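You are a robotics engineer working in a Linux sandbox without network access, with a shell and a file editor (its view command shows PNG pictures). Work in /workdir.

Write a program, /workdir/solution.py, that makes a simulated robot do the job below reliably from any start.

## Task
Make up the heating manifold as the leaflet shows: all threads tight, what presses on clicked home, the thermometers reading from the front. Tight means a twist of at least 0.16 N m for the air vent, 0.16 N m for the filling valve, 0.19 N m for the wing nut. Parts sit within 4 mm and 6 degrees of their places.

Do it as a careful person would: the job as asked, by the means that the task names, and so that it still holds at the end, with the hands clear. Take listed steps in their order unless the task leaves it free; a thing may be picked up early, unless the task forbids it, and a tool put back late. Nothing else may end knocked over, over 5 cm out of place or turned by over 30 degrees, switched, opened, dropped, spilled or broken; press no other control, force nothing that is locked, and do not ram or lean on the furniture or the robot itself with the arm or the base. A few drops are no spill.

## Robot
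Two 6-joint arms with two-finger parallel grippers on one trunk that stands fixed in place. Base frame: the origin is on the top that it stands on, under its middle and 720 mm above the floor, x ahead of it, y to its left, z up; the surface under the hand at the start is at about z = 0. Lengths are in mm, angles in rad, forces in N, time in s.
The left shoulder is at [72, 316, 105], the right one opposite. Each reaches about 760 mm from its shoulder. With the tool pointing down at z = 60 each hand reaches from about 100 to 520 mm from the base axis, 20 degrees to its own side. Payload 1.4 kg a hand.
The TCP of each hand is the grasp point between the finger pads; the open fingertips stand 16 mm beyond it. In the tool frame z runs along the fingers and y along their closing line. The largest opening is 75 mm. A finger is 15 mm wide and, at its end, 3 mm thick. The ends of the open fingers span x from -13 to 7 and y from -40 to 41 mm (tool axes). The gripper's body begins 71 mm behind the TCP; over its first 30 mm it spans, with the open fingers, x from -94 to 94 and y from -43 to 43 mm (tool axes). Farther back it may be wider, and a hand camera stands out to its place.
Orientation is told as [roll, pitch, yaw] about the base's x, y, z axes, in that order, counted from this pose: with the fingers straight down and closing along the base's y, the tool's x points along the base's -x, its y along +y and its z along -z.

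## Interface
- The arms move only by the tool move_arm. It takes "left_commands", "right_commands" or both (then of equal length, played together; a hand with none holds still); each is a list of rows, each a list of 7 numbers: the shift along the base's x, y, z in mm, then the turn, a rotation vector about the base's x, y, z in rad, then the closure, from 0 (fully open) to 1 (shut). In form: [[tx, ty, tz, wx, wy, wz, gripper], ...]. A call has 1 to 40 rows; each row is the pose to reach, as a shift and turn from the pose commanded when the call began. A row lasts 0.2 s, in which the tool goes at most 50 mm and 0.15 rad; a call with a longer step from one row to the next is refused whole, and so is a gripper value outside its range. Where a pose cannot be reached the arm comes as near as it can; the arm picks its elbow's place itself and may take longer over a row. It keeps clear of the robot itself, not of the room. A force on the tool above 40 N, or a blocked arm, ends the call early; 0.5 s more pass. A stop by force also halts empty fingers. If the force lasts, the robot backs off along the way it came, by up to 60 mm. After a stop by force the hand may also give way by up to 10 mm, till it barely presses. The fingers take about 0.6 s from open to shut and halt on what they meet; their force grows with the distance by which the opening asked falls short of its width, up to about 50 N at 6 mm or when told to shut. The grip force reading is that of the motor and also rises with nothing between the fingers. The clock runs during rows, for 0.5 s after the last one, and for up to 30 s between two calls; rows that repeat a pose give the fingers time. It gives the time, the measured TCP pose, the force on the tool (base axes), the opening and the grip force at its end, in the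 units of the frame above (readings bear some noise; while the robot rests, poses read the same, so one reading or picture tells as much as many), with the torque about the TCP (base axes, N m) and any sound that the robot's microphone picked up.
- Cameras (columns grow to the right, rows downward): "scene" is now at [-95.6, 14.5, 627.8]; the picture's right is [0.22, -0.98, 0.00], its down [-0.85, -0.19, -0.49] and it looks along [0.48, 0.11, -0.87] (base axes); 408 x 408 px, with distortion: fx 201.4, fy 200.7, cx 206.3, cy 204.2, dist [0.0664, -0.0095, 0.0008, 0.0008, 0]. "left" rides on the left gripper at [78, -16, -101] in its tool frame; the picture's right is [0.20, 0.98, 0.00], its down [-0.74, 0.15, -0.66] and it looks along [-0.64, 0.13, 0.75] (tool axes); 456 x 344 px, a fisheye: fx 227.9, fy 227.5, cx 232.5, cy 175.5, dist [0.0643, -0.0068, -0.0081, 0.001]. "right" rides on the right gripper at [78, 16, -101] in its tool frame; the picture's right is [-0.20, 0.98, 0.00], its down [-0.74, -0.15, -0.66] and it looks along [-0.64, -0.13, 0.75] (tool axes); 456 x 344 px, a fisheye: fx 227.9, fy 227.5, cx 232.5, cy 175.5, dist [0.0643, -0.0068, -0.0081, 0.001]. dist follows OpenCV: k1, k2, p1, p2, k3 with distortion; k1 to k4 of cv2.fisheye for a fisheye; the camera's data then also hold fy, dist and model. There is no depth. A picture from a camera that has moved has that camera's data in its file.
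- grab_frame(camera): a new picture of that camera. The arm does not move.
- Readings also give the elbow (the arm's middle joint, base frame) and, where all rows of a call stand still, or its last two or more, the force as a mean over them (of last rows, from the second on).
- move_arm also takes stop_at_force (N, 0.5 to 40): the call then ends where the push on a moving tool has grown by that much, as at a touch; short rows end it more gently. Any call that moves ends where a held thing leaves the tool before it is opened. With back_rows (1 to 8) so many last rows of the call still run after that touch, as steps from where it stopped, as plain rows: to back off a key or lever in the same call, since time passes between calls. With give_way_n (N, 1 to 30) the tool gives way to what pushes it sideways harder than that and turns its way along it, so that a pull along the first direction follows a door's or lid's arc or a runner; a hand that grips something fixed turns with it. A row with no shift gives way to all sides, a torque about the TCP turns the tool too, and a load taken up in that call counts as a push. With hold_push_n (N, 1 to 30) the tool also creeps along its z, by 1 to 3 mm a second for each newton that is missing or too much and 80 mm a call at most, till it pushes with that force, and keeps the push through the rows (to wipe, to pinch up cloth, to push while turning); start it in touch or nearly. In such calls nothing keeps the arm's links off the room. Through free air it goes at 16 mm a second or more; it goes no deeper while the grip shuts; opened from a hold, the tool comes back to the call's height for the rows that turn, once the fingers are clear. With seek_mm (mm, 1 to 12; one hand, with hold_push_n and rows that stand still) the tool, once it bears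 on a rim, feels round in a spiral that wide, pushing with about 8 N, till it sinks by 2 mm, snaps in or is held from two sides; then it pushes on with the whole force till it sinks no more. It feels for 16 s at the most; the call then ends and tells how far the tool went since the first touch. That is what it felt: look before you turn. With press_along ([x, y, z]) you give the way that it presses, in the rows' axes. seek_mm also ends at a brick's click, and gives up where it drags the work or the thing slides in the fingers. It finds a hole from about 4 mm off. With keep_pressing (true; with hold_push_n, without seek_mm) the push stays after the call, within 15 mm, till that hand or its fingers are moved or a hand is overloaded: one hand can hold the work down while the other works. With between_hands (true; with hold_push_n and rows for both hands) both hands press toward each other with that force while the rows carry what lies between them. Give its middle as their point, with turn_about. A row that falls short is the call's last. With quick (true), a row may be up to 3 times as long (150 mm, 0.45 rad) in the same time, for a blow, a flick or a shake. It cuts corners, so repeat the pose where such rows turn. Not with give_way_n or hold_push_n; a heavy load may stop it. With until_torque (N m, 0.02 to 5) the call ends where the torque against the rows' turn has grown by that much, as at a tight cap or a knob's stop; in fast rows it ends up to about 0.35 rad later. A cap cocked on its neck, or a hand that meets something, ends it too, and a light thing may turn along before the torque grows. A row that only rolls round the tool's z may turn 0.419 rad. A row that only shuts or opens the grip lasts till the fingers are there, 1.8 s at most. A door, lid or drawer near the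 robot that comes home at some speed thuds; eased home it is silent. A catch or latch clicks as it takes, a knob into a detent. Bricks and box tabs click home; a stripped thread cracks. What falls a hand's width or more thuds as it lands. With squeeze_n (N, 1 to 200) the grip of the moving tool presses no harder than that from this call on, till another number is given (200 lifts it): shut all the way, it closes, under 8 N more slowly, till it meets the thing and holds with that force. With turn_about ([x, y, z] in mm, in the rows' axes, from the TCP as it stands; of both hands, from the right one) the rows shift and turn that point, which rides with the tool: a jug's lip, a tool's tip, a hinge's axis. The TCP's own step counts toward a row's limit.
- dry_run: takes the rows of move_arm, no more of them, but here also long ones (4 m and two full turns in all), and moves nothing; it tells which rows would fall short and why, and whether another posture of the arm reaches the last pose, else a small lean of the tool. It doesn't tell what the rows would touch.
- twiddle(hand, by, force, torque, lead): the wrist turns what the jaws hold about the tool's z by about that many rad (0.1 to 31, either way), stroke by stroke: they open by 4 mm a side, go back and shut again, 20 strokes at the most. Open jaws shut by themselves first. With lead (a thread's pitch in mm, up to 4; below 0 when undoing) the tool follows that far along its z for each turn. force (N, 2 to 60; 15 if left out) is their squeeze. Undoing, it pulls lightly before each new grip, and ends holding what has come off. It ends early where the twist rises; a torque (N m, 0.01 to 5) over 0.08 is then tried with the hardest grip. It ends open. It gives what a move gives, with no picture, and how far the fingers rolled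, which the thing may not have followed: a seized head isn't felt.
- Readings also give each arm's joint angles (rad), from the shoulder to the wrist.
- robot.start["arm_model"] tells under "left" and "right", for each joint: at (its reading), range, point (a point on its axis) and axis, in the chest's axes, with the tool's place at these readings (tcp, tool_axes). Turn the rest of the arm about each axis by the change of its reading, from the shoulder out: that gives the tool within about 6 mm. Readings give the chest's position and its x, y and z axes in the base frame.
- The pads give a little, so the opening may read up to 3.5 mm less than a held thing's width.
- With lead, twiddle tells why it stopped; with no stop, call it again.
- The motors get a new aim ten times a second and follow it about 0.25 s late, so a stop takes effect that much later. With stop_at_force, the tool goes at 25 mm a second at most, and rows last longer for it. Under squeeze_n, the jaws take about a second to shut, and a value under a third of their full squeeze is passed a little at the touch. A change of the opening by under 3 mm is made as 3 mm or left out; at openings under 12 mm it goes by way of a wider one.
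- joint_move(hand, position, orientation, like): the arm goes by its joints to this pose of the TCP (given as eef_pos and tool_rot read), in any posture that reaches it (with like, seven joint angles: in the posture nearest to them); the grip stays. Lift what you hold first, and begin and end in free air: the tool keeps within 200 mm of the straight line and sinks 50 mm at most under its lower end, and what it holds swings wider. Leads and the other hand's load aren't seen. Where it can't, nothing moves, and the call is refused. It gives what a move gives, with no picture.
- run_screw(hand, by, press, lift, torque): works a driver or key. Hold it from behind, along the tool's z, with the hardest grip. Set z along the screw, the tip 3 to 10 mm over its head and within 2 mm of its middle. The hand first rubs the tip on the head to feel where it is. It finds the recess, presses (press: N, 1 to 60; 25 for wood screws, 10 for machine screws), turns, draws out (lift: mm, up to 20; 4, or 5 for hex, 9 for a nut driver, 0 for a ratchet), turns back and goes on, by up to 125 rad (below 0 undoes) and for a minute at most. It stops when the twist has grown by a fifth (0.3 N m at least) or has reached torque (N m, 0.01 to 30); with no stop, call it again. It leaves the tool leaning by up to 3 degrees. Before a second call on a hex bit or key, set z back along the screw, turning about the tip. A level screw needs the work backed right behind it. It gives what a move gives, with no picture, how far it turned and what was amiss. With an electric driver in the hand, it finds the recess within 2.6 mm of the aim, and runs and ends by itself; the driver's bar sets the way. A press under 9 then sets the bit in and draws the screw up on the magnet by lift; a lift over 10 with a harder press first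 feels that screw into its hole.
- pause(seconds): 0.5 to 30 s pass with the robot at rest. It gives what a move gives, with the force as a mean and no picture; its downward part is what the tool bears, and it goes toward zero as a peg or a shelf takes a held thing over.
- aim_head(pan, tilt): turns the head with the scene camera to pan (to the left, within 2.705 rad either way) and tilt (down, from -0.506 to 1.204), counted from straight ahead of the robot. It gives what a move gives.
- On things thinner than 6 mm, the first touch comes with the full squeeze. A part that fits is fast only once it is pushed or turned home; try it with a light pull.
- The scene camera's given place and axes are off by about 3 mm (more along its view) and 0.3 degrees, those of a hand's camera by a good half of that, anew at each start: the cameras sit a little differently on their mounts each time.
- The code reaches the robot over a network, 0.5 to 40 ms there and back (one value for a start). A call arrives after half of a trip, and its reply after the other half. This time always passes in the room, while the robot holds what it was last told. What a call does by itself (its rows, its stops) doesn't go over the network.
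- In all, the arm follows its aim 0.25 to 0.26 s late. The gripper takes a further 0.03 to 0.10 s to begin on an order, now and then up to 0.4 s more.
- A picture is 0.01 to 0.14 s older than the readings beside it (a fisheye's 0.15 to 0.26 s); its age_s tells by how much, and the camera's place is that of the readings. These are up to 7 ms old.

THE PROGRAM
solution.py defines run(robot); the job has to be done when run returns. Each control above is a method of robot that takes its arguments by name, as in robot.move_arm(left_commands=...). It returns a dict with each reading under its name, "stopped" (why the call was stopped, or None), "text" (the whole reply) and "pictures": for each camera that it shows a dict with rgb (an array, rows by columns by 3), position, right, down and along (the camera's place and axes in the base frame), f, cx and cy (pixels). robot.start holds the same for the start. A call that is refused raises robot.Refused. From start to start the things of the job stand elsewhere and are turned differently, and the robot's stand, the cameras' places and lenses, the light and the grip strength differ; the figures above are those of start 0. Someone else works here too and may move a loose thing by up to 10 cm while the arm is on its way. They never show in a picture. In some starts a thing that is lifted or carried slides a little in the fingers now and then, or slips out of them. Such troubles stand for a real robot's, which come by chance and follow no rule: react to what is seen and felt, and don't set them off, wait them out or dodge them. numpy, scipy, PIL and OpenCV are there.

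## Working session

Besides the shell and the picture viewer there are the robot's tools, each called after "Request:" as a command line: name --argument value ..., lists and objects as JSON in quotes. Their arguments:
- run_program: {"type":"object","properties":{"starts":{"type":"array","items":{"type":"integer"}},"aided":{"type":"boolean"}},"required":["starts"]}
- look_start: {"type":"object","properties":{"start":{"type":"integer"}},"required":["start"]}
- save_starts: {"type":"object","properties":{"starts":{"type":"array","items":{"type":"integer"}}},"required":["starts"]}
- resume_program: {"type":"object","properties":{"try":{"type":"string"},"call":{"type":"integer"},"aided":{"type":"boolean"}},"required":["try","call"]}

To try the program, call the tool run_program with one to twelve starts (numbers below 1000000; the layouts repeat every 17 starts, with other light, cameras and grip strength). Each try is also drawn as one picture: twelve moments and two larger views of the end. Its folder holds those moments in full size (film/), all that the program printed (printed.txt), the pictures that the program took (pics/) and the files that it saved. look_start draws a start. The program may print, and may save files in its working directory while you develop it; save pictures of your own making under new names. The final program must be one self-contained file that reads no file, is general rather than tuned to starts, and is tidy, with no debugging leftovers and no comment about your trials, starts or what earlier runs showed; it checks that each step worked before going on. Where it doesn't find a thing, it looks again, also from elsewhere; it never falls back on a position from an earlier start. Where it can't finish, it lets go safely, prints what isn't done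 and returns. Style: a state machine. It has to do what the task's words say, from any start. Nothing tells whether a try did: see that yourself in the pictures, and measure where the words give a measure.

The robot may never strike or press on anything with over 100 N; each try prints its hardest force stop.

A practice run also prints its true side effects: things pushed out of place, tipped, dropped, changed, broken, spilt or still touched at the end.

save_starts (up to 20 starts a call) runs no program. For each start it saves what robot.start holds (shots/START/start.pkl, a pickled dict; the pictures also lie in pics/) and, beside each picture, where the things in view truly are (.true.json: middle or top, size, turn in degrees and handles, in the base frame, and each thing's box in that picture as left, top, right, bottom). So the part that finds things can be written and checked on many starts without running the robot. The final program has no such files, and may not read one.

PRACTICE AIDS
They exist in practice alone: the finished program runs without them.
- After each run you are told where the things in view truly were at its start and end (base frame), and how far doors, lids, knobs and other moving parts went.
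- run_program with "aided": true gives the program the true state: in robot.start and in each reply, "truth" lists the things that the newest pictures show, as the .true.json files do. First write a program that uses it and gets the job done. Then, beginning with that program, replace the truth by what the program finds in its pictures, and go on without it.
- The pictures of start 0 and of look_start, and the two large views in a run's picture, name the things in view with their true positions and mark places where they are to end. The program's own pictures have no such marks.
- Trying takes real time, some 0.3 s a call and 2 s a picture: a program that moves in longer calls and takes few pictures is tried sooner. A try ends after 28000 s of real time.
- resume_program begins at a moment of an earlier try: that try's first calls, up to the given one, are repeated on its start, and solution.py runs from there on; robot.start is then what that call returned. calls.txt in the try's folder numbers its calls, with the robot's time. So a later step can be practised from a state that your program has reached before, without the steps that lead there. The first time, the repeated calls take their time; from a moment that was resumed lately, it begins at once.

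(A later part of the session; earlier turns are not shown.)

Request:
run_program --starts '[85,86,87,88,90,94,95,96,97,98,99,100]'

```text
start 85: the program ran to its end; ended at 3743 s after 2610 calls; force stops 0; side effects: none; picture: runs/023_start85/film.png
truly, at the start (base frame, mm): red-ended bar middle [202.0, 432.0, 26.0], turned -78.0 degrees; blue-ended bar middle [109.0, 13.0, 26.0], turned -93.0 degrees; clamp middle [449.0, -227.0, 9.0], turned 5.0 degrees; clamp middle [505.0, -210.0, 9.0], turned -170.0 degrees; control unit middle [576.0, 375.0, 17.0], turned -169.0 degrees; wing nut middle [279.0, -251.0, 9.0], turned 54.0 degrees; wing nut middle [351.0, -192.0, 9.0], turned -136.0 degrees; flow meter middle [394.0, 242.0, 28.0], turned -68.0 degrees; flow meter middle [304.0, 242.0, 28.0], turned -82.0 degrees; flow meter middle [455.0, 278.0, 28.0], turned -86.0 degrees; flow meter middle [380.0, 436.0, 28.0], turned -64.0 degrees; actuator middle [224.0, -174.0, 20.0], turned 118.0 degrees; actuator middle [557.0, -421.0, 20.0], turned -146.0 degrees; actuator middle [324.0, -416.0, 20.0], turned 114.0 degrees; actuator middle [420.0, -413.0, 20.0], turned 158.0 degrees; red thermometer middle [521.0, 276.0, 13.0], turned -65.0 degrees
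truly, at the end (base frame, mm): red-ended bar middle [445.0, 59.0, 45.0], turned -90.0 degrees; blue-ended bar middle [335.0, 61.0, 45.0], turned -91.0 degrees; clamp middle [398.0, -69.0, 55.0], turned -90.0 degrees; clamp middle [400.0, 172.0, 55.0], turned 89.0 degrees; control unit middle [513.0, 51.0, 21.0], turned 90.0 degrees; wing nut middle [399.0, 171.0, 75.0], turned 67.0 degrees; wing nut middle [398.0, -69.0, 75.0], turned -42.0 degrees; flow meter middle [454.0, 125.0, 86.0], turned -71.0 degrees; flow meter middle [454.0, 75.0, 86.0], turned -63.0 degrees; flow meter middle [453.0, 25.0, 86.0], turned 41.0 degrees; flow meter middle [453.0, -25.0, 86.0], turned 128.0 degrees; actuator middle [344.0, 127.0, 83.0], turned -70.0 degrees; actuator middle [343.0, -23.0, 83.0], turned 41.0 degrees; actuator middle [344.0, 27.0, 83.0], turned -54.0 degrees; actuator middle [344.0, 77.0, 83.0], turned -171.0 degrees; red thermometer middle [454.0, 210.0, 74.0], turned -90.0 degrees
trouble: the red thermometer lies otherwise than thought
done: control unit
done: red bar
done: blue bar
done: right clamp
trouble: the clamp does not go onto its place
trouble: the clamp does not go onto its place
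done: left clamp
done: right wing nut
done: left wing nut
done: flow meter 1
done: flow meter 2
trouble: the flow meter lies otherwise than thought
done: flow meter 3
trouble: the flow meter lies otherwise than thought
done: flow meter 4
done: actuator 1
done: actuator 2
done: actuator 3
done: actuator 4
done: red thermometer
done: blue thermometer
done: filling valve
done: air vent
the manifold is made up

start 86: the program ran to its end; ended at 4086 s after 2952 calls; force stops 0; side effects: none; picture: runs/023_start86/film.png
truly, at the start (base frame, mm): red-ended bar middle [199.0, 191.0, 26.0], turned -84.0 degrees; blue-ended bar middle [167.0, -303.0, 26.0], turned -90.0 degrees; clamp middle [402.0, -315.0, 9.0], turned 14.0 degrees; clamp middle [534.0, -320.0, 9.0], turned -149.0 degrees; control unit middle [472.0, 420.0, 17.0], turned 51.0 degrees; wing nut middle [392.0, -484.0, 9.0], turned -39.0 degrees; wing nut middle [510.0, -559.0, 9.0], turned -44.0 degrees; flow meter middle [315.0, 196.0, 28.0], turned -117.0 degrees; flow meter middle [361.0, 249.0, 12.0], turned 3.0 degrees; flow meter middle [343.0, 305.0, 28.0], turned -98.0 degrees; flow meter middle [366.0, 375.0, 28.0], turned -80.0 degrees; actuator middle [246.0, -71.0, 20.0], turned -14.0 degrees; actuator middle [259.0, -228.0, 20.0], turned -67.0 degrees; actuator middle [324.0, -413.0, 25.0], turned -120.0 degrees; actuator middle [235.0, -410.0, 20.0], turned 88.0 degrees; red thermometer middle [412.0, 178.0, 13.0], turned -75.0 degrees
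truly, at the end (base frame, mm): red-ended bar middle [446.0, -41.0, 45.0], turned -91.0 degrees; blue-ended bar middle [336.0, -41.0, 45.0], turned -91.0 degrees; clamp middle [397.0, -170.0, 55.0], turned -91.0 degrees; clamp middle [402.0, 71.0, 55.0], turned -90.0 degrees; control unit middle [513.0, -51.0, 21.0], turned 89.0 degrees; wing nut middle [398.0, -169.0, 75.0], turned -70.0 degrees; wing nut middle [401.0, 71.0, 75.0], turned -34.0 degrees; flow meter middle [456.0, 24.0, 86.0], turned 136.0 degrees; flow meter middle [454.0, -126.0, 86.0], turned -178.0 degrees; flow meter middle [455.0, -26.0, 86.0], turned -98.0 degrees; flow meter middle [454.0, -76.0, 86.0], turned -77.0 degrees; actuator middle [343.0, -125.0, 83.0], turned -1.0 degrees; actuator middle [345.0, -25.0, 83.0], turned -169.0 degrees; actuator middle [345.0, 25.0, 83.0], turned -83.0 degrees; actuator middle [344.0, -75.0, 83.0], turned -21.0 degrees; red thermometer middle [457.0, 109.0, 74.0], turned -92.0 degrees
trouble: the right arm was stopped (stopped in row 9 (right hand): the held thing left the tool; the commanded pose is now the measured one)
done: control unit
done: red bar
done: blue bar
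done: right clamp
trouble: the clamp does not go onto its place
trouble: the clamp does not go onto its place
done: left clamp
done: right wing nut
trouble: the fingers did not close on the wing nut as they should
trouble: the wing nut lies otherwise than thought
trouble: the wing nut lies otherwise than thought
done: left wing nut
done: flow meter 1
done: flow meter 2
trouble: the flow meter does not snap home
trouble: the flow meter does not snap home
done: flow meter 3
done: flow meter 4
done: actuator 1
done: actuator 2
done: actuator 3
trouble: the right arm was stopped (stopped in row 7 (right hand): the held thing left the tool; the commanded pose is now the measured one)
done: actuator 4
done: red thermometer
done: blue thermometer
done: filling valve
done: air vent
the manifold is made up

start 87: the program ran to its end; ended at 3677 s after 2659 calls; force stops 1, the hardest at 40 N; side effects: none; picture: runs/023_start87/film.png
truly, at the start (base frame, mm): red-ended bar middle [213.0, 182.0, 26.0], turned -90.0 degrees; blue-ended bar middle [178.0, -228.0, 26.0], turned 90.0 degrees; clamp middle [495.0, -423.0, 9.0], turned -93.0 degrees; clamp middle [239.0, -525.0, 9.0], turned 97.0 degrees; control unit middle [523.0, 273.0, 17.0], turned 165.0 degrees; wing nut middle [432.0, -369.0, 9.0], turned -11.0 degrees; wing nut middle [301.0, -413.0, 9.0], turned -28.0 degrees; flow meter middle [419.0, 183.0, 28.0], turned -86.0 degrees; flow meter middle [357.0, 187.0, 28.0], turned -102.0 degrees; flow meter middle [326.0, 282.0, 28.0], turned -120.0 degrees; flow meter middle [403.0, 361.0, 28.0], turned -79.0 degrees; actuator middle [480.0, -486.0, 20.0], turned 157.0 degrees; actuator middle [300.0, -266.0, 20.0], turned -108.0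 degrees; actuator middle [424.0, -269.0, 20.0], turned -122.0 degrees; actuator middle [561.0, -513.0, 20.0], turned 169.0 degrees; red thermometer middle [477.0, 152.0, 13.0], turned -78.0 degrees
truly, at the end (base frame, mm): red-ended bar middle [446.0, -39.0, 45.0], turned -90.0 degrees; blue-ended bar middle [336.0, -37.0, 45.0], turned -90.0 degrees; clamp middle [398.0, -168.0, 55.0], turned -91.0 degrees; clamp middle [399.0, 73.0, 55.0], turned 91.0 degrees; control unit middle [513.0, -48.0, 21.0], turned 90.0 degrees; wing nut middle [400.0, 73.0, 75.0], turned -39.0 degrees; wing nut middle [398.0, -167.0, 75.0], turned -82.0 degrees; flow meter middle [454.0, -73.0, 86.0], turned -63.0 degrees; flow meter middle [454.0, -123.0, 86.0], turned -50.0 degrees; flow meter middle [455.0, 27.0, 86.0], turned -124.0 degrees; flow meter middle [454.0, -23.0, 86.0], turned -67.0 degrees; actuator middle [344.0, -71.0, 83.0], turned -146.0 degrees; actuator middle [344.0, -21.0, 83.0], turned -9.0 degrees; actuator middle [345.0, 29.0, 83.0], turned 5.0 degrees; actuator middle [344.0, -121.0, 83.0], turned -140.0 degrees; red thermometer middle [455.0, 112.0, 74.0], turned -90.0 degrees
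trouble: the right arm was stopped (stopped in row 5 (right hand): the held thing left the tool; the commanded pose is now the measured one)
trouble: the actuator lies otherwise than thought
done: control unit
done: red bar
done: blue bar
done: right clamp
done: left clamp
done: right wing nut
done: left wing nut
done: flow meter 1
done: flow meter 2
done: flow meter 3
trouble: the flow meter lies otherwise than thought
trouble: the flow meter lies otherwise than thought
done: flow meter 4
done: actuator 1
done: actuator 2
done: actuator 3
trouble: the right arm was stopped (stopped in row 12 (right hand): the held thing left the tool; the commanded pose is now the measured one)
done: actuator 4
trouble: the red thermometer does not snap home
trouble: the left arm was stopped (stopped in row 4 (left hand): the force on the tool passed its limit at 40 N (the readings are from after the stop); the commanded pose is now the measured one)
done: red thermometer
trouble: the blue thermometer does not snap home
done: blue thermometer
done: filling valve
trouble: the left arm was stopped (stopped in row 8 (left hand): the held thing left the tool; the commanded pose is now the measured one)
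done: air vent
the manifold is made up

start 88: the program ran to its end; ended at 3062 s after 2063 calls; force stops 0; side effects: none; picture: runs/023_start88/film.png
truly, at the start (base frame, mm): red-ended bar middle [204.0, 232.0, 26.0], turned -100.0 degrees; blue-ended bar middle [156.0, -184.0, 26.0], turned -91.0 degrees; clamp middle [588.0, -498.0, 9.0], turned 87.0 degrees; clamp middle [470.0, -274.0, 9.0], turned 1.0 degrees; control unit middle [453.0, 379.0, 17.0], turned -9.0 degrees; wing nut middle [409.0, -220.0, 9.0], turned 142.0 degrees; wing nut middle [360.0, -403.0, 9.0], turned 37.0 degrees; flow meter middle [429.0, 289.0, 28.0], turned -122.0 degrees; flow meter middle [301.0, 193.0, 28.0], turned -113.0 degrees; flow meter middle [331.0, 309.0, 28.0], turned -82.0 degrees; flow meter middle [335.0, 382.0, 12.0], turned -3.0 degrees; actuator middle [287.0, -280.0, 20.0], turned -81.0 degrees; actuator middle [379.0, -508.0, 20.0], turned 139.0 degrees; actuator middle [406.0, -318.0, 20.0], turned 47.0 degrees; actuator middle [528.0, -388.0, 20.0], turned 155.0 degrees; red thermometer middle [529.0, 201.0, 13.0], turned -125.0 degrees
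truly, at the end (base frame, mm): red-ended bar middle [446.0, 10.0, 45.0], turned -90.0 degrees; blue-ended bar middle [335.0, 9.0, 45.0], turned -90.0 degrees; clamp middle [399.0, 122.0, 55.0], turned 90.0 degrees; clamp middle [398.0, -120.0, 55.0], turned -90.0 degrees; control unit middle [513.0, 1.0, 21.0], turned -90.0 degrees; wing nut middle [398.0, -119.0, 75.0], turned -74.0 degrees; wing nut middle [399.0, 121.0, 75.0], turned -116.0 degrees; flow meter middle [454.0, 76.0, 86.0], turned 120.0 degrees; flow meter middle [454.0, -24.0, 86.0], turned -100.0 degrees; flow meter middle [454.0, 26.0, 86.0], turned -168.0 degrees; flow meter middle [454.0, -74.0, 86.0], turned 170.0 degrees; actuator middle [344.0, 75.0, 83.0], turned -88.0 degrees; actuator middle [343.0, -75.0, 83.0], turned -117.0 degrees; actuator middle [343.0, 25.0, 83.0], turned -27.0 degrees; actuator middle [343.0, -25.0, 83.0], turned 173.0 degrees; red thermometer middle [455.0, 161.0, 74.0], turned -91.0 degrees
done: control unit
done: red bar
done: blue bar
done: right clamp
done: left clamp
done: right wing nut
trouble: the wing nut lies otherwise than thought
done: left wing nut
done: flow meter 1
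done: flow meter 2
done: flow meter 3
done: flow meter 4
done: actuator 1
done: actuator 2
done: actuator 3
done: actuator 4
trouble: the red thermometer lies otherwise than thought
done: red thermometer
done: blue thermometer
done: filling valve
done: air vent
the manifold is made up

start 90: the program ran to its end; ended at 3183 s after 2376 calls; force stops 0; side effects: none; picture: runs/023_start90/film.png
truly, at the start (base frame, mm): red-ended bar middle [196.0, 439.0, 26.0], turned 92.0 degrees; blue-ended bar middle [179.0, -19.0, 26.0], turned -79.0 degrees; clamp middle [452.0, -119.0, 9.0], turned 110.0 degrees; clamp middle [610.0, -212.0, 9.0], turned 173.0 degrees; control unit middle [596.0, 456.0, 17.0], turned 104.0 degrees; wing nut middle [298.0, -52.0, 9.0], turned 64.0 degrees; wing nut middle [299.0, -249.0, 9.0], turned -108.0 degrees; flow meter middle [331.0, 386.0, 28.0], turned -79.0 degrees; flow meter middle [279.0, 335.0, 28.0], turned -93.0 degrees; flow meter middle [360.0, 438.0, 28.0], turned -127.0 degrees; flow meter middle [401.0, 536.0, 12.0], turned 141.0 degrees; actuator middle [478.0, -263.0, 20.0], turned 103.0 degrees; actuator middle [309.0, -127.0, 20.0], turned -93.0 degrees; actuator middle [374.0, -317.0, 20.0], turned -76.0 degrees; actuator middle [481.0, -366.0, 20.0], turned 7.0 degrees; red thermometer middle [434.0, 361.0, 13.0], turned -83.0 degrees
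truly, at the end (base frame, mm): red-ended bar middle [447.0, 157.0, 45.0], turned -90.0 degrees; blue-ended bar middle [337.0, 158.0, 45.0], turned -90.0 degrees; clamp middle [400.0, 29.0, 55.0], turned 90.0 degrees; clamp middle [400.0, 270.0, 55.0], turned 90.0 degrees; control unit middle [514.0, 149.0, 21.0], turned 90.0 degrees; wing nut middle [400.0, 29.0, 75.0], turned 45.0 degrees; wing nut middle [400.0, 269.0, 75.0], turned -117.0 degrees; flow meter middle [456.0, 123.0, 86.0], turned 90.0 degrees; flow meter middle [456.0, 223.0, 86.0], turned 57.0 degrees; flow meter middle [456.0, 173.0, 86.0], turned 35.0 degrees; flow meter middle [456.0, 73.0, 86.0], turned 34.0 degrees; actuator middle [345.0, 124.0, 83.0], turned -47.0 degrees; actuator middle [345.0, 224.0, 83.0], turned 157.0 degrees; actuator middle [345.0, 174.0, 83.0], turned -176.0 degrees; actuator middle [345.0, 74.0, 83.0], turned -96.0 degrees; red thermometer middle [456.0, 308.0, 74.0], turned -90.0 degrees
done: control unit
done: red bar
done: blue bar
done: right clamp
done: left clamp
done: right wing nut
done: left wing nut
done: flow meter 1
done: flow meter 2
done: flow meter 3
done: flow meter 4
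done: actuator 1
done: actuator 2
done: actuator 3
done: actuator 4
done: red thermometer
done: blue thermometer
done: filling valve
done: air vent
the manifold is made up

start 94: the program ran to its end; ended at 3438 s after 2555 calls; force stops 0; side effects: none; picture: runs/023_start94/film.png
truly, at the start (base frame, mm): red-ended bar middle [185.0, 139.0, 26.0], turned 100.0 degrees; blue-ended bar middle [181.0, -315.0, 26.0], turned -84.0 degrees; clamp middle [299.0, -412.0, 9.0], turned -169.0 degrees; clamp middle [442.0, -363.0, 9.0], turned -179.0 degrees; control unit middle [517.0, 327.0, 17.0], turned 40.0 degrees; wing nut middle [497.0, -485.0, 9.0], turned 79.0 degrees; wing nut middle [545.0, -307.0, 9.0], turned 141.0 degrees; flow meter middle [348.0, 114.0, 28.0], turned -109.0 degrees; flow meter middle [283.0, 147.0, 28.0], turned -91.0 degrees; flow meter middle [327.0, 234.0, 12.0], turned 14.0 degrees; flow meter middle [394.0, 359.0, 12.0], turned 92.0 degrees; actuator middle [382.0, -420.0, 20.0], turned 103.0 degrees; actuator middle [500.0, -384.0, 20.0], turned -84.0 degrees; actuator middle [350.0, -604.0, 20.0], turned 59.0 degrees; red thermometer middle [402.0, 95.0, 13.0], turned 178.0 degrees; blue thermometer middle [400.0, 203.0, 13.0], turned -89.0 degrees
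truly, at the end (base frame, mm): red-ended bar middle [446.0, -90.0, 45.0], turned -90.0 degrees; blue-ended bar middle [336.0, -90.0, 45.0], turned -90.0 degrees; clamp middle [398.0, -218.0, 55.0], turned -90.0 degrees; clamp middle [399.0, 21.0, 55.0], turned 91.0 degrees; control unit middle [514.0, -99.0, 21.0], turned -90.0 degrees; wing nut middle [399.0, -218.0, 75.0], turned -68.0 degrees; wing nut middle [400.0, 22.0, 75.0], turned 13.0 degrees; flow meter middle [455.0, -24.0, 86.0], turned 17.0 degrees; flow meter middle [454.0, -74.0, 86.0], turned -62.0 degrees; flow meter middle [454.0, -124.0, 86.0], turned -73.0 degrees; flow meter middle [454.0, -174.0, 86.0], turned -143.0 degrees; actuator middle [344.0, -124.0, 83.0], turned 87.0 degrees; actuator middle [344.0, -74.0, 83.0], turned -47.0 degrees; actuator middle [345.0, -24.0, 83.0], turned -28.0 degrees; actuator middle [344.0, -174.0, 83.0], turned -169.0 degrees; red thermometer middle [455.0, 61.0, 75.0], turned -90.0 degrees
trouble: the right arm was stopped (stopped in row 8 (right hand): the held thing left the tool; the commanded pose is now the measured one)
trouble: the red thermometer lies otherwise than thought
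done: control unit
done: blue bar
trouble: the right arm was stopped (stopped in row 4 (right hand): the held thing left the tool; the commanded pose is now the measured one)
done: red bar
done: right clamp
done: left clamp
trouble: the wing nut lies otherwise than thought
done: right wing nut
trouble: the hand does not get down to the wing nut
trouble: the wing nut lies otherwise than thought
trouble: the left arm was stopped (it fell short)
done: left wing nut
done: flow meter 1
done: flow meter 2
done: flow meter 3
done: flow meter 4
trouble: the right arm was stopped (stopped in row 8 (right hand): the held thing left the tool; the commanded pose is now the measured one)
done: actuator 1
done: actuator 2
done: actuator 3
done: actuator 4
done: red thermometer
trouble: the blue thermometer does not snap home
done: blue thermometer
done: filling valve
done: air vent
the manifold is made up

start 95: the program ran to its end; ended at 3641 s after 2448 calls; force stops 0; side effects: none; picture: runs/023_start95/film.png
truly, at the start (base frame, mm): red-ended bar middle [212.0, 207.0, 26.0], turned 107.0 degrees; blue-ended bar middle [246.0, -366.0, 26.0], turned -90.0 degrees; clamp middle [168.0, -383.0, 9.0], turned 15.0 degrees; clamp middle [492.0, -410.0, 9.0], turned -95.0 degrees; control unit middle [421.0, 275.0, 17.0], turned -84.0 degrees; wing nut middle [537.0, -477.0, 9.0], turned -139.0 degrees; wing nut middle [662.0, -567.0, 9.0], turned -177.0 degrees; flow meter middle [331.0, 59.0, 28.0], turned -88.0 degrees; flow meter middle [387.0, 151.0, 28.0], turned -98.0 degrees; flow meter middle [339.0, 136.0, 28.0], turned -86.0 degrees; flow meter middle [356.0, 322.0, 28.0], turned -91.0 degrees; actuator middle [362.0, -398.0, 20.0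], turned 84.0 degrees; actuator middle [559.0, -344.0, 20.0], turned 80.0 degrees; actuator middle [390.0, -488.0, 20.0], turned 92.0 degrees; actuator middle [345.0, -625.0, 20.0], turned 107.0 degrees; red thermometer middle [494.0, 90.0, 13.0], turned -123.0 degrees
truly, at the end (base frame, mm): red-ended bar middle [446.0, -138.0, 45.0], turned -90.0 degrees; blue-ended bar middle [336.0, -141.0, 45.0], turned -90.0 degrees; clamp middle [399.0, -28.0, 55.0], turned 89.0 degrees; clamp middle [400.0, -268.0, 55.0], turned -90.0 degrees; control unit middle [514.0, -149.0, 21.0], turned -90.0 degrees; wing nut middle [400.0, -269.0, 75.0], turned -81.0 degrees; wing nut middle [400.0, -29.0, 75.0], turned -45.0 degrees; flow meter middle [455.0, -172.0, 86.0], turned -72.0 degrees; flow meter middle [455.0, -122.0, 86.0], turned -64.0 degrees; flow meter middle [454.0, -72.0, 86.0], turned -47.0 degrees; flow meter middle [455.0, -222.0, 86.0], turned -42.0 degrees; actuator middle [344.0, -225.0, 83.0], turned -49.0 degrees; actuator middle [344.0, -175.0, 83.0], turned -166.0 degrees; actuator middle [344.0, -75.0, 83.0], turned 172.0 degrees; actuator middle [344.0, -125.0, 83.0], turned 74.0 degrees; red thermometer middle [454.0, 13.0, 74.0], turned -89.0 degrees
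trouble: the red thermometer lies otherwise than thought
done: control unit
trouble: the hand does not get down to the red bar
trouble: the fingers did not close on the red bar as they should
done: red bar
done: blue bar
done: right clamp
trouble: the clamp lies otherwise than thought
done: left clamp
done: right wing nut
trouble: the right arm was stopped (stopped in row 5 (right hand): the held thing left the tool; the commanded pose is now the measured one)
trouble: the wing nut sits on the rim
trouble: the wing nut sits on the rim
done: left wing nut
done: flow meter 1
done: flow meter 2
done: flow meter 3
done: flow meter 4
done: actuator 1
done: actuator 2
done: actuator 3
done: actuator 4
done: red thermometer
done: blue thermometer
trouble: the hand does not get down to the filling valve
done: filling valve
done: air vent
the manifold is made up

start 96: the program ran to its end; ended at 3676 s after 2752 calls; force stops 1, the hardest at 40 N; side effects: none; picture: runs/023_start96/film.png
truly, at the start (base frame, mm): red-ended bar middle [213.0, 48.0, 26.0], turned 82.0 degrees; blue-ended bar middle [248.0, -354.0, 26.0], turned -89.0 degrees; clamp middle [401.0, -613.0, 9.0], turned -18.0 degrees; clamp middle [519.0, -401.0, 9.0], turned 2.0 degrees; control unit middle [568.0, 175.0, 17.0], turned -80.0 degrees; wing nut middle [337.0, -643.0, 9.0], turned 12.0 degrees; wing nut middle [696.0, -526.0, 9.0], turned 137.0 degrees; flow meter middle [346.0, 94.0, 28.0], turned -64.0 degrees; flow meter middle [409.0, 79.0, 28.0], turned -101.0 degrees; flow meter middle [377.0, 165.0, 28.0], turned -119.0 degrees; flow meter middle [414.0, 275.0, 12.0], turned -171.0 degrees; actuator middle [134.0, -220.0, 20.0], turned 137.0 degrees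; actuator middle [708.0, -431.0, 20.0], turned 62.0 degrees; actuator middle [385.0, -378.0, 20.0], turned 94.0 degrees; actuator middle [263.0, -636.0, 20.0], turned 68.0 degrees; red thermometer middle [509.0, 63.0, 13.0], turned -99.0 degrees
truly, at the end (base frame, mm): red-ended bar middle [444.0, -139.0, 45.0], turned -90.0 degrees; blue-ended bar middle [334.0, -139.0, 45.0], turned -90.0 degrees; clamp middle [397.0, -30.0, 55.0], turned 90.0 degrees; clamp middle [397.0, -269.0, 56.0], turned -90.0 degrees; control unit middle [512.0, -149.0, 21.0], turned 90.0 degrees; wing nut middle [348.0, -653.0, 9.0], turned -93.0 degrees; wing nut middle [398.0, -29.0, 75.0], turned -57.0 degrees; flow meter middle [452.0, -73.0, 86.0], turned -92.0 degrees; flow meter middle [452.0, -173.0, 86.0], turned 12.0 degrees; flow meter middle [452.0, -123.0, 86.0], turned -95.0 degrees; flow meter middle [452.0, -223.0, 86.0], turned -44.0 degrees; actuator middle [342.0, -123.0, 83.0], turned -17.0 degrees; actuator middle [342.0, -223.0, 83.0], turned -177.0 degrees; actuator middle [343.0, -73.0, 83.0], turned -169.0 degrees; actuator middle [342.0, -173.0, 83.0], turned -62.0 degrees; red thermometer middle [453.0, 12.0, 74.0], turned -91.0 degrees
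done: control unit
done: red bar
done: blue bar
done: right clamp
done: left clamp
trouble: the fingers did not close on the wing nut as they should
trouble: the fingers did not close on the wing nut as they should
trouble: the fingers did not close on the wing nut as they should
trouble: the fingers did not close on the wing nut as they should
trouble: the fingers did not close on the wing nut as they should
trouble: the wing nut lies otherwise than thought
trouble: the right arm was stopped (stopped in row 2 (right hand): the force on the tool passed its limit at 40 N (the readings are from after the stop); the commanded pose is now the measured one)
trouble: the wing nut lies otherwise than thought
trouble: the fingers did not close on the wing nut as they should
trouble: the wing nut lies otherwise than thought
trouble: the hand does not get down to the wing nut
trouble: the fingers did not close on the wing nut as they should
trouble: the wing nut lies otherwise than thought
done: left wing nut
trouble: the wing nut lies otherwise than thought
trouble: the hand does not get down to the wing nut
done: flow meter 1
done: flow meter 2
done: flow meter 3
done: flow meter 4
done: actuator 1
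trouble: the actuator is not where it was
trouble: the left arm was stopped (it fell short)
trouble: the right arm has no clear way
trouble: the right arm was stopped (it fell short)
trouble: the right arm has no clear way
done: actuator 2
trouble: the right arm was stopped (stopped in row 5 (right hand): the held thing left the tool; the commanded pose is now the measured one)
done: actuator 3
done: actuator 4
done: red thermometer
trouble: the blue thermometer does not snap home
done: blue thermometer
trouble: the left arm was stopped (stopped in row 9 (left hand): the held thing left the tool; the commanded pose is now the measured one)
done: air vent
done: filling valve
not done: right wing nut

start 97: the program ran to its end; ended at 4264 s after 2926 calls; force stops 0; side effects: none; picture: runs/023_start97/film.png
truly, at the start (base frame, mm): red-ended bar middle [141.0, -5.0, 26.0], turned 96.0 degrees; blue-ended bar middle [253.0, -345.0, 26.0], turned -91.0 degrees; clamp middle [663.0, -463.0, 9.0], turned 167.0 degrees; clamp middle [324.0, -492.0, 9.0], turned 174.0 degrees; control unit middle [527.0, 106.0, 17.0], turned -59.0 degrees; wing nut middle [391.0, -360.0, 9.0], turned 52.0 degrees; wing nut middle [455.0, -423.0, 9.0], turned -107.0 degrees; flow meter middle [276.0, 61.0, 28.0], turned -63.0 degrees; flow meter middle [254.0, 140.0, 28.0], turned -100.0 degrees; flow meter middle [285.0, 188.0, 28.0], turned -89.0 degrees; flow meter middle [335.0, 251.0, 12.0], turned 147.0 degrees; actuator middle [583.0, -599.0, 20.0], turned -137.0 degrees; actuator middle [157.0, -569.0, 20.0], turned 112.0 degrees; actuator middle [322.0, -634.0, 20.0], turned 165.0 degrees; actuator middle [433.0, -678.0, 20.0], turned -33.0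 degrees; red thermometer middle [410.0, 92.0, 13.0], turned -64.0 degrees
truly, at the end (base frame, mm): red-ended bar middle [445.0, -142.0, 45.0], turned -90.0 degrees; blue-ended bar middle [335.0, -142.0, 45.0], turned -90.0 degrees; clamp middle [398.0, -31.0, 55.0], turned -90.0 degrees; clamp middle [398.0, -270.0, 55.0], turned -90.0 degrees; control unit middle [513.0, -150.0, 21.0], turned -90.0 degrees; wing nut middle [399.0, -30.0, 75.0], turned -56.0 degrees; wing nut middle [399.0, -270.0, 75.0], turned -100.0 degrees; flow meter middle [453.0, -76.0, 86.0], turned -36.0 degrees; flow meter middle [453.0, -126.0, 86.0], turned -146.0 degrees; flow meter middle [453.0, -176.0, 86.0], turned -35.0 degrees; flow meter middle [454.0, -226.0, 86.0], turned -81.0 degrees; actuator middle [343.0, -126.0, 83.0], turned 12.0 degrees; actuator middle [343.0, -76.0, 83.0], turned 134.0 degrees; actuator middle [343.0, -226.0, 83.0], turned 85.0 degrees; red thermometer middle [453.0, 9.0, 74.0], turned -91.0 degrees; blue thermometer middle [343.0, 9.0, 74.0], turned -89.0 degrees
trouble: the red thermometer lies otherwise than thought
done: control unit
done: red bar
done: blue bar
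done: right clamp
trouble: the right arm was stopped (stopped in row 8 (right hand): the held thing left the tool; the commanded pose is now the measured one)
done: left clamp
done: right wing nut
done: left wing nut
done: flow meter 1
done: flow meter 2
done: flow meter 3
done: flow meter 4
trouble: the right arm was stopped (stopped in row 23 (right hand): the held thing left the tool; the commanded pose is now the measured one)
trouble: the right arm was stopped (stopped in row 9 (right hand): the held thing left the tool; the commanded pose is now the measured one)
done: actuator 1
trouble: the right arm was stopped (stopped in row 10 (right hand): the held thing left the tool; the commanded pose is now the measured one)
done: actuator 2
trouble: the actuator is not where it was
done: actuator 4
trouble: the actuator is not where it was
trouble: the actuator is not where it was
trouble: the actuator upside down is not where it was
trouble: the actuator upside down is not where it was
trouble: the actuator upside down is not where it was
done: red thermometer
done: blue thermometer
done: filling valve
done: air vent
not done: actuator 3

start 98: the program ran to its end; ended at 3465 s after 2530 calls; force stops 0; side effects: none; picture: runs/023_start98/film.png
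truly, at the start (base frame, mm): red-ended bar middle [256.0, 167.0, 26.0], turned -90.0 degrees; blue-ended bar middle [244.0, -285.0, 26.0], turned -90.0 degrees; clamp middle [422.0, -343.0, 9.0], turned 6.0 degrees; clamp middle [511.0, -345.0, 9.0], turned 8.0 degrees; control unit middle [154.0, 182.0, 17.0], turned 62.0 degrees; wing nut middle [263.0, -518.0, 9.0], turned -23.0 degrees; wing nut middle [672.0, -411.0, 9.0], turned -49.0 degrees; flow meter middle [325.0, 199.0, 28.0], turned -113.0 degrees; flow meter middle [400.0, 224.0, 28.0], turned -99.0 degrees; flow meter middle [463.0, 278.0, 28.0], turned -117.0 degrees; flow meter middle [366.0, 350.0, 28.0], turned -60.0 degrees; actuator middle [342.0, -265.0, 20.0], turned 136.0 degrees; actuator middle [152.0, -228.0, 20.0], turned 77.0 degrees; actuator middle [323.0, -344.0, 20.0], turned 33.0 degrees; actuator middle [334.0, -459.0, 20.0], turned 46.0 degrees; red thermometer middle [413.0, 158.0, 13.0], turned -64.0 degrees
truly, at the end (base frame, mm): red-ended bar middle [445.0, -40.0, 45.0], turned -90.0 degrees; blue-ended bar middle [335.0, -37.0, 45.0], turned -91.0 degrees; clamp middle [398.0, -169.0, 55.0], turned -90.0 degrees; clamp middle [399.0, 70.0, 55.0], turned 89.0 degrees; control unit middle [513.0, -50.0, 21.0], turned 90.0 degrees; wing nut middle [398.0, -169.0, 75.0], turned -68.0 degrees; wing nut middle [399.0, 71.0, 75.0], turned -29.0 degrees; flow meter middle [454.0, 26.0, 86.0], turned -73.0 degrees; flow meter middle [454.0, -24.0, 86.0], turned -177.0 degrees; flow meter middle [453.0, -74.0, 86.0], turned -96.0 degrees; flow meter middle [453.0, -124.0, 86.0], turned -45.0 degrees; actuator middle [344.0, 28.0, 83.0], turned 111.0 degrees; actuator middle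 [343.0, -121.0, 83.0], turned 97.0 degrees; actuator middle [343.0, -72.0, 83.0], turned -40.0 degrees; actuator middle [344.0, -22.0, 83.0], turned -71.0 degrees; red thermometer middle [455.0, 111.0, 74.0], turned -91.0 degrees
trouble: the actuator lies otherwise than thought
trouble: the red thermometer lies otherwise than thought
done: control unit
done: red bar
done: blue bar
done: right clamp
done: left clamp
trouble: the wing nut lies otherwise than thought
done: right wing nut
trouble: there is no room to set the wing nut down
trouble: there is no room to set the wing nut down
trouble: the left arm was stopped (stopped in row 4 (left hand): the held thing left the tool; the commanded pose is now the measured one)
done: left wing nut
done: flow meter 1
done: flow meter 2
done: flow meter 3
done: flow meter 4
done: actuator 1
done: actuator 2
done: actuator 3
done: actuator 4
done: red thermometer
trouble: the blue thermometer lies otherwise than thought
done: blue thermometer
done: filling valve
done: air vent
the manifold is made up

start 99: the program ran to its end; ended at 3909 s after 2724 calls; force stops 0; side effects: none; picture: runs/023_start99/film.png
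truly, at the start (base frame, mm): red-ended bar middle [238.0, 118.0, 26.0], turned -86.0 degrees; blue-ended bar middle [190.0, -383.0, 26.0], turned 93.0 degrees; clamp middle [670.0, -344.0, 9.0], turned 165.0 degrees; clamp middle [438.0, -306.0, 9.0], turned -135.0 degrees; control unit middle [482.0, 415.0, 17.0], turned -85.0 degrees; wing nut middle [408.0, -505.0, 9.0], turned -97.0 degrees; wing nut middle [570.0, -495.0, 9.0], turned 17.0 degrees; flow meter middle [316.0, 191.0, 28.0], turned -70.0 degrees; flow meter middle [355.0, 246.0, 28.0], turned -89.0 degrees; flow meter middle [419.0, 351.0, 28.0], turned -84.0 degrees; flow meter middle [358.0, 314.0, 28.0], turned -59.0 degrees; actuator middle [354.0, -429.0, 20.0], turned -158.0 degrees; actuator middle [322.0, -581.0, 20.0], turned -37.0 degrees; actuator middle [214.0, -128.0, 20.0], turned -17.0 degrees; actuator middle [595.0, -593.0, 20.0], turned -18.0 degrees; red thermometer middle [417.0, 189.0, 13.0], turned -60.0 degrees
truly, at the end (base frame, mm): red-ended bar middle [445.0, -40.0, 45.0], turned -91.0 degrees; blue-ended bar middle [335.0, -38.0, 45.0], turned -91.0 degrees; clamp middle [400.0, 70.0, 55.0], turned 89.0 degrees; clamp middle [397.0, -168.0, 55.0], turned -91.0 degrees; control unit middle [513.0, -50.0, 21.0], turned 90.0 degrees; wing nut middle [398.0, -169.0, 75.0], turned -60.0 degrees; wing nut middle [400.0, 71.0, 75.0], turned 61.0 degrees; flow meter middle [453.0, -124.0, 86.0], turned -33.0 degrees; flow meter middle [454.0, 26.0, 86.0], turned -157.0 degrees; flow meter middle [453.0, -74.0, 86.0], turned 106.0 degrees; flow meter middle [454.0, -24.0, 86.0], turned -2.0 degrees; actuator middle [344.0, 28.0, 83.0], turned -155.0 degrees; actuator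 middle [343.0, -72.0, 83.0], turned -63.0 degrees; actuator middle [344.0, -22.0, 83.0], turned -165.0 degrees; actuator middle [343.0, -122.0, 83.0], turned -41.0 degrees; red thermometer middle [455.0, 111.0, 74.0], turned -91.0 degrees
trouble: the red thermometer lies otherwise than thought
done: control unit
done: red bar
done: blue bar
done: right clamp
trouble: the fingers did not close on the clamp as they should
trouble: the clamp lies otherwise than thought
done: left clamp
trouble: the wing nut lies otherwise than thought
done: right wing nut
trouble: the wing nut lies otherwise than thought
trouble: the wing nut lies otherwise than thought
trouble: the fingers did not close on the wing nut as they should
trouble: the wing nut lies otherwise than thought
trouble: the right arm was stopped (stopped in row 10 (right hand): the held thing left the tool; the commanded pose is now the measured one)
trouble: the hand does not get down to the wing nut
done: left wing nut
done: flow meter 1
done: flow meter 2
done: flow meter 3
done: flow meter 4
done: actuator 1
done: actuator 2
done: actuator 3
done: actuator 4
done: red thermometer
trouble: the blue thermometer does not snap home
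done: blue thermometer
done: filling valve
trouble: the air vent is not where it was
trouble: the fingers did not close on the air vent as they should
done: air vent
the manifold is made up

start 100: the program ran to its end; ended at 3413 s after 2409 calls; force stops 0; side effects: none; picture: runs/023_start100/film.png
truly, at the start (base frame, mm): red-ended bar middle [224.0, 94.0, 26.0], turned -98.0 degrees; blue-ended bar middle [210.0, -344.0, 26.0], turned -92.0 degrees; clamp middle [463.0, -554.0, 9.0], turned -87.0 degrees; clamp middle [524.0, -405.0, 9.0], turned -21.0 degrees; control unit middle [589.0, 144.0, 17.0], turned 163.0 degrees; wing nut middle [220.0, -618.0, 9.0], turned 139.0 degrees; flow meter middle [377.0, 79.0, 12.0], turned -22.0 degrees; flow meter middle [340.0, 135.0, 28.0], turned -91.0 degrees; flow meter middle [314.0, 209.0, 28.0], turned -113.0 degrees; flow meter middle [313.0, 314.0, 28.0], turned -108.0 degrees; actuator middle [333.0, -541.0, 20.0], turned -90.0 degrees; actuator middle [325.0, -420.0, 20.0], turned 46.0 degrees; red thermometer middle [467.0, 58.0, 13.0], turned -67.0 degrees; blue thermometer middle [405.0, 180.0, 13.0], turned -70.0 degrees; air vent middle [562.0, 283.0, 16.0], turned 157.0 degrees; filling valve middle [474.0, 216.0, 15.0], turned 17.0 degrees
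truly, at the end (base frame, mm): red-ended bar middle [446.0, -140.0, 45.0], turned -90.0 degrees; blue-ended bar middle [335.0, -140.0, 45.0], turned -90.0 degrees; clamp middle [399.0, -28.0, 55.0], turned -91.0 degrees; clamp middle [398.0, -269.0, 55.0], turned -90.0 degrees; control unit middle [513.0, -149.0, 21.0], turned -91.0 degrees; wing nut middle [400.0, -29.0, 75.0], turned -65.0 degrees; wing nut middle [399.0, -269.0, 75.0], turned -89.0 degrees; flow meter middle [454.0, -224.0, 86.0], turned -40.0 degrees; flow meter middle [454.0, -74.0, 86.0], turned -56.0 degrees; flow meter middle [454.0, -124.0, 86.0], turned -67.0 degrees; flow meter middle [454.0, -174.0, 86.0], turned -103.0 degrees; actuator middle [344.0, -74.0, 83.0], turned 180.0 degrees; actuator middle [344.0, -174.0, 83.0], turned -63.0 degrees; actuator middle [344.0, -124.0, 83.0], turned -176.0 degrees; actuator middle [343.0, -224.0, 83.0], turned -88.0 degrees; red thermometer middle [454.0, 11.0, 74.0], turned -88.0 degrees
trouble: the red thermometer lies otherwise than thought
trouble: the left arm was stopped (stopped in row 8 (left hand): the held thing left the tool; the commanded pose is now the measured one)
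done: control unit
done: red bar
done: blue bar
done: right clamp
done: left clamp
done: right wing nut
trouble: there is no room to set the wing nut down
done: left wing nut
done: flow meter 1
done: flow meter 2
trouble: the right arm was stopped (stopped in row 8 (right hand): the held thing left the tool; the commanded pose is now the measured one)
done: flow meter 3
done: flow meter 4
trouble: the right arm was stopped (stopped in row 8 (right hand): the held thing left the tool; the commanded pose is now the measured one)
done: actuator 1
trouble: the right arm was stopped (stopped in row 6 (right hand): the held thing left the tool; the commanded pose is now the measured one)
trouble: the right arm was stopped (stopped in row 28 (right hand): the held thing left the tool; the commanded pose is now the measured one)
done: actuator 2
done: actuator 3
trouble: the right arm was stopped (stopped in row 15 (right hand): the held thing left the tool; the commanded pose is now the measured one)
done: actuator 4
trouble: the red thermometer does not snap home
done: red thermometer
done: blue thermometer
done: filling valve
done: air vent
the manifold is made up
```

```bash
cd /workdir; grep -n "PLAN\|TROUBLE\|DONE\|LOST\|FORGET" runs/023_start96/log.txt | sed -n 20,110p | cut -c1-170
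```

```text
297: 833 530 PLAN right wing nut [242 -644 9.04] merit 0.397 right cost 29.687191 final False tilt 0.333
303: 855 541 TROUBLE the fingers did not close on the wing nut as they should
307: 855 541 NO PLAN right wing nut [array([ 693.588, -529.475,    9.045])]
310: 861 545 PLAN left wing nut [689 -527 9.04] merit 0.657 right cost 32.714897 final False tilt 0.853
321: 894 567 PLAN left wing nut [406 -547 5.96] merit 0.657 right cost 8.517986 final False tilt 0.393
326: 916 578 TROUBLE the fingers did not close on the wing nut as they should
330: 916 578 PLAN left wing nut [404 -552 6.3] merit 0.968 right cost 9.897777 final False tilt 0.393
333: 926 583 TROUBLE the wing nut lies otherwise than thought
337: 926 583 PLAN left wing nut [385 -553 7.64] merit 0.968 right cost 9.389134 final False tilt 0.393
342: 937 591 TROUBLE the right arm was stopped (stopped in row 2 (right hand): the force on the tool passed its limit at 40 N (the readings are from after the stop); the 
346: 941 594 PLAN left wing nut [385 -552 6.73] merit 0.968 right cost 9.720265 final False tilt 0.393
349: 945 598 TROUBLE the wing nut lies otherwise than thought
353: 945 598 PLAN left wing nut [370 -554 6.76] merit 0.968 right cost 9.724258 final False tilt 0.393
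358: 960 608 TROUBLE the fingers did not close on the wing nut as they should
362: 960 608 PLAN left wing nut [370 -553 6.54] merit 0.968 right cost 12.445428 final False tilt 0
365: 964 612 TROUBLE the wing nut lies otherwise than thought
369: 964 612 PLAN left wing nut [371 -547 8.49] merit 0.968 right cost 12.803728 final False tilt 0.037
383: 995 633 PLAN left wing nut [328 -573 8.93] merit 0.985 right cost 8.856626 final False tilt 0.262
389:1015 643 TROUBLE the hand does not get down to the wing nut
393:1015 643 PLAN left wing nut [332 -572 7.42] merit 0.985 right cost 9.503888 final False tilt 0.393
399:1038 655 TROUBLE the fingers did not close on the wing nut as they should
403:1038 655 PLAN left wing nut [330 -575 4.99] merit 0.985 right cost 13.323794 final False tilt 0.393
407:1042 659 TROUBLE the wing nut lies otherwise than thought
411:1042 659 PLAN left wing nut [323 -579 7.33] merit 0.985 right cost 12.665106 final False tilt 0.037
424:1071 680 PLAN left wing nut [402 -548 8.96] merit 0.988 right cost 7.6986756 final False tilt 0.393
436:1107 701 PLAN left wing nut [395 -549 8.16] merit 0.988 right cost 0.34320664 final True tilt 0.023
547:1606 1041 DONE left wing nut
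550:1606 1041 NO PLAN right wing nut []
553:1771 1152 PLAN right wing nut [311 -632 8.46] merit 0.136 right cost 25.423748 final False tilt 0.074
557:1786 1159 TROUBLE the wing nut lies otherwise than thought
561:1786 1159 PLAN right wing nut [310 -627 8.9] merit 0.508 right cost 27.345787 final False tilt 0.15
567:1806 1169 TROUBLE the hand does not get down to the wing nut
572:1806 1169 PLAN right wing nut [356 -441 22.9] merit 0.925 right cost 4.1897583 final False tilt 0.002
585:1834 1190 PLAN right wing nut [378 -500 21.5] merit 0.925 right cost 4.162305 final False tilt 0.016
598:1859 1210 PLAN right wing nut [328 -498 21.6] merit 0.925 right cost 4.1731887 final False tilt 0.012
611:1883 1230 PLAN right wing nut [277 -476 22.6] merit 0.925 right cost 4.1789603 final False tilt 0.009
624:1907 1254 PLAN right wing nut [229 -471 22.5] merit 0.925 right cost 4.1791935 final False tilt 0.013
637:1932 1279 PLAN right wing nut [225 -424 23.7] merit 0.925 right cost 4.268324 final False tilt 0.008
650:1960 1301 PLAN right wing nut [181 -448 23.4] merit 0.925 right cost 4.288084 final False tilt 0.006
663:1985 1323 PLAN right wing nut [178 -497 21.9] merit 0.925 right cost 4.2623363 final False tilt 0.009
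676:2009 1342 PLAN right wing nut [128 -496 22.5] merit 0.925 right cost 4.243851 final False tilt 0.011
689:2038 1363 PLAN right wing nut [128 -552 20.4] merit 0.925 right cost 4.205252 final False tilt 0.011
702:2070 1383 PLAN right wing nut [122 -605 19.6] merit 0.925 right cost 4.318381 final False tilt 0.013
716:2094 1402 PLAN right wing nut [200 -550 21.4] merit 0.925 right cost 4.2145014 final False tilt 0.014
730:2119 1422 PLAN flow meter 1 [347 101 29.9] merit 0.962 right cost 0.42528298 final True tilt 0.259
774:2180 1463 DONE flow meter 1
777:2180 1463 PLAN flow meter 2 [381 169 28] merit 0.965 right cost 1.5338135 final True tilt 0.53
815:2229 1496 DONE flow meter 2
818:2229 1502 PLAN flow meter 3 [132 102 26.7] merit 0.971 right cost 0.19460866 final True tilt 0.125
880:2312 1557 DONE flow meter 3
883:2312 1559 PLAN flow meter 4 [417 283 12.9] merit 0.937 left cost 10.364611 final False tilt 0.673
898:2356 1585 PLAN flow meter 4 [245 126 29.2] merit 0.956 right cost 0.1958279 final True tilt 0.129
935:2412 1621 DONE flow meter 4
938:2412 1639 PLAN actuator 1 [251 -526 21.4] merit 0.925 right cost 0.08118303 final True tilt 0.133
987:2480 1682 DONE actuator 1
990:2480 1700 PLAN actuator 2 [260 -632 16.6] merit 0.876 right cost 9.120245 final False tilt 0.591
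996:2491 1704 TROUBLE the actuator is not where it was
1000:2491 1719 PLAN actuator 2 [133 -214 20.3] merit 0.865 left cost 9.851981 final False tilt 0.706
1004:2509 1726 TROUBLE the left arm was stopped (it fell short)
1008:2514 1781 PLAN actuator 2 [134 -215 21.1] merit 0.865 right cost 12.010639 final False tilt 0.362
1017:2525 1790 TROUBLE the right arm has no clear way
1021:2525 1834 PLAN actuator 2 [134 -215 21.1] merit 0.865 right cost 12.064215 final False tilt 0.296
1024:2533 1836 TROUBLE the right arm was stopped (it fell short)
1028:2538 1894 PLAN actuator 2 [134 -215 21.1] merit 0.865 right cost 20.935707 final False tilt 0.475
1037:2538 1901 TROUBLE the right arm has no clear way
1041:2538 1956 PLAN actuator 2 [134 -215 21.1] merit 0.865 right cost 20.00708 final False tilt 0.504
1052:2594 2015 PLAN actuator 2 [195 -148 21.3] merit 0.935 right cost 6.3037686 final False tilt 0.672
1065:2635 2044 PLAN actuator 2 [207 -177 25.6] merit 0.961 right cost 0.07667586 final True tilt 0.119
1100:2688 2075 DONE actuator 2
1103:2688 2075 PLAN actuator 3 [705 -433 20.9] merit 0.775 right cost 24.333246 final False tilt 0.85
1115:2718 2094 PLAN actuator 3 [406 -470 17.1] merit 0.775 right cost 8.135447 final False tilt 0.394
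1129:2750 2114 PLAN actuator 3 [402 -473 24.5] merit 0.922 right cost 0.07967888 final True tilt 0.131
1137:2768 2128 TROUBLE the right arm was stopped (stopped in row 5 (right hand): the held thing left the tool; the commanded pose is now the measured one)
1139:2772 2132    LOST actuator [389 -476 0] [('actuator', array([ 302., -639.,   20.]), np.float64(0.72)), ('actuator', array([ 517., -532.,   20.]), np.float64(0.59))]
1142:2772 2132 PLAN actuator 3 [302 -639 20.3] merit 0.717 right cost 6.3853517 final False tilt 0.664
1156:2809 2155 PLAN actuator 3 [251 -598 20.9] merit 0.885 right cost 0.0812576 final True tilt 0.131
1193:2857 2187 DONE actuator 3
1196:2857 2187 PLAN actuator 4 [517 -532 20.3] merit 0.591 right cost 8.379608 final False tilt 0.795
1210:2892 2208 PLAN actuator 4 [452 -473 21.3] merit 0.864 right cost 0.07874842 final True tilt 0.128
1246:2945 2241 DONE actuator 4
1249:2945 2241 PLAN red thermometer [330 250 14.9] merit 0.979 left cost 0.7566822 final True tilt 0.388
1294:3015 2279 DONE red thermometer
1297:3015 2279 PLAN blue thermometer [500 140 17.6] merit 0.851 left cost 0.27047068 final True tilt 0.129
1338:3066 2315 TROUBLE the blue thermometer does not snap home
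1376:3099 2339 DONE blue thermometer
1379:3099 2341 PLAN filling valve [281 305 16] merit 0.874 left cost 7.6783633 final False tilt 0.777
1386:3117 2351 TROUBLE the left arm was stopped (stopped in row 9 (left hand): the held thing left the tool; the commanded pose is now the measured one)
1388:3121 2355    LOST filling valve [264 297 0] []
1391:3121 2355 NO PLAN filling valve []
1394:3128 2407 PLAN air vent [485 255 14.9] merit 0.762 left cost 7.3517337 final False tilt 0.665
1406:3165 2430 PLAN air vent [277 149 29.4] merit 0.762 right cost 0.48914707 final True tilt 0.129
```

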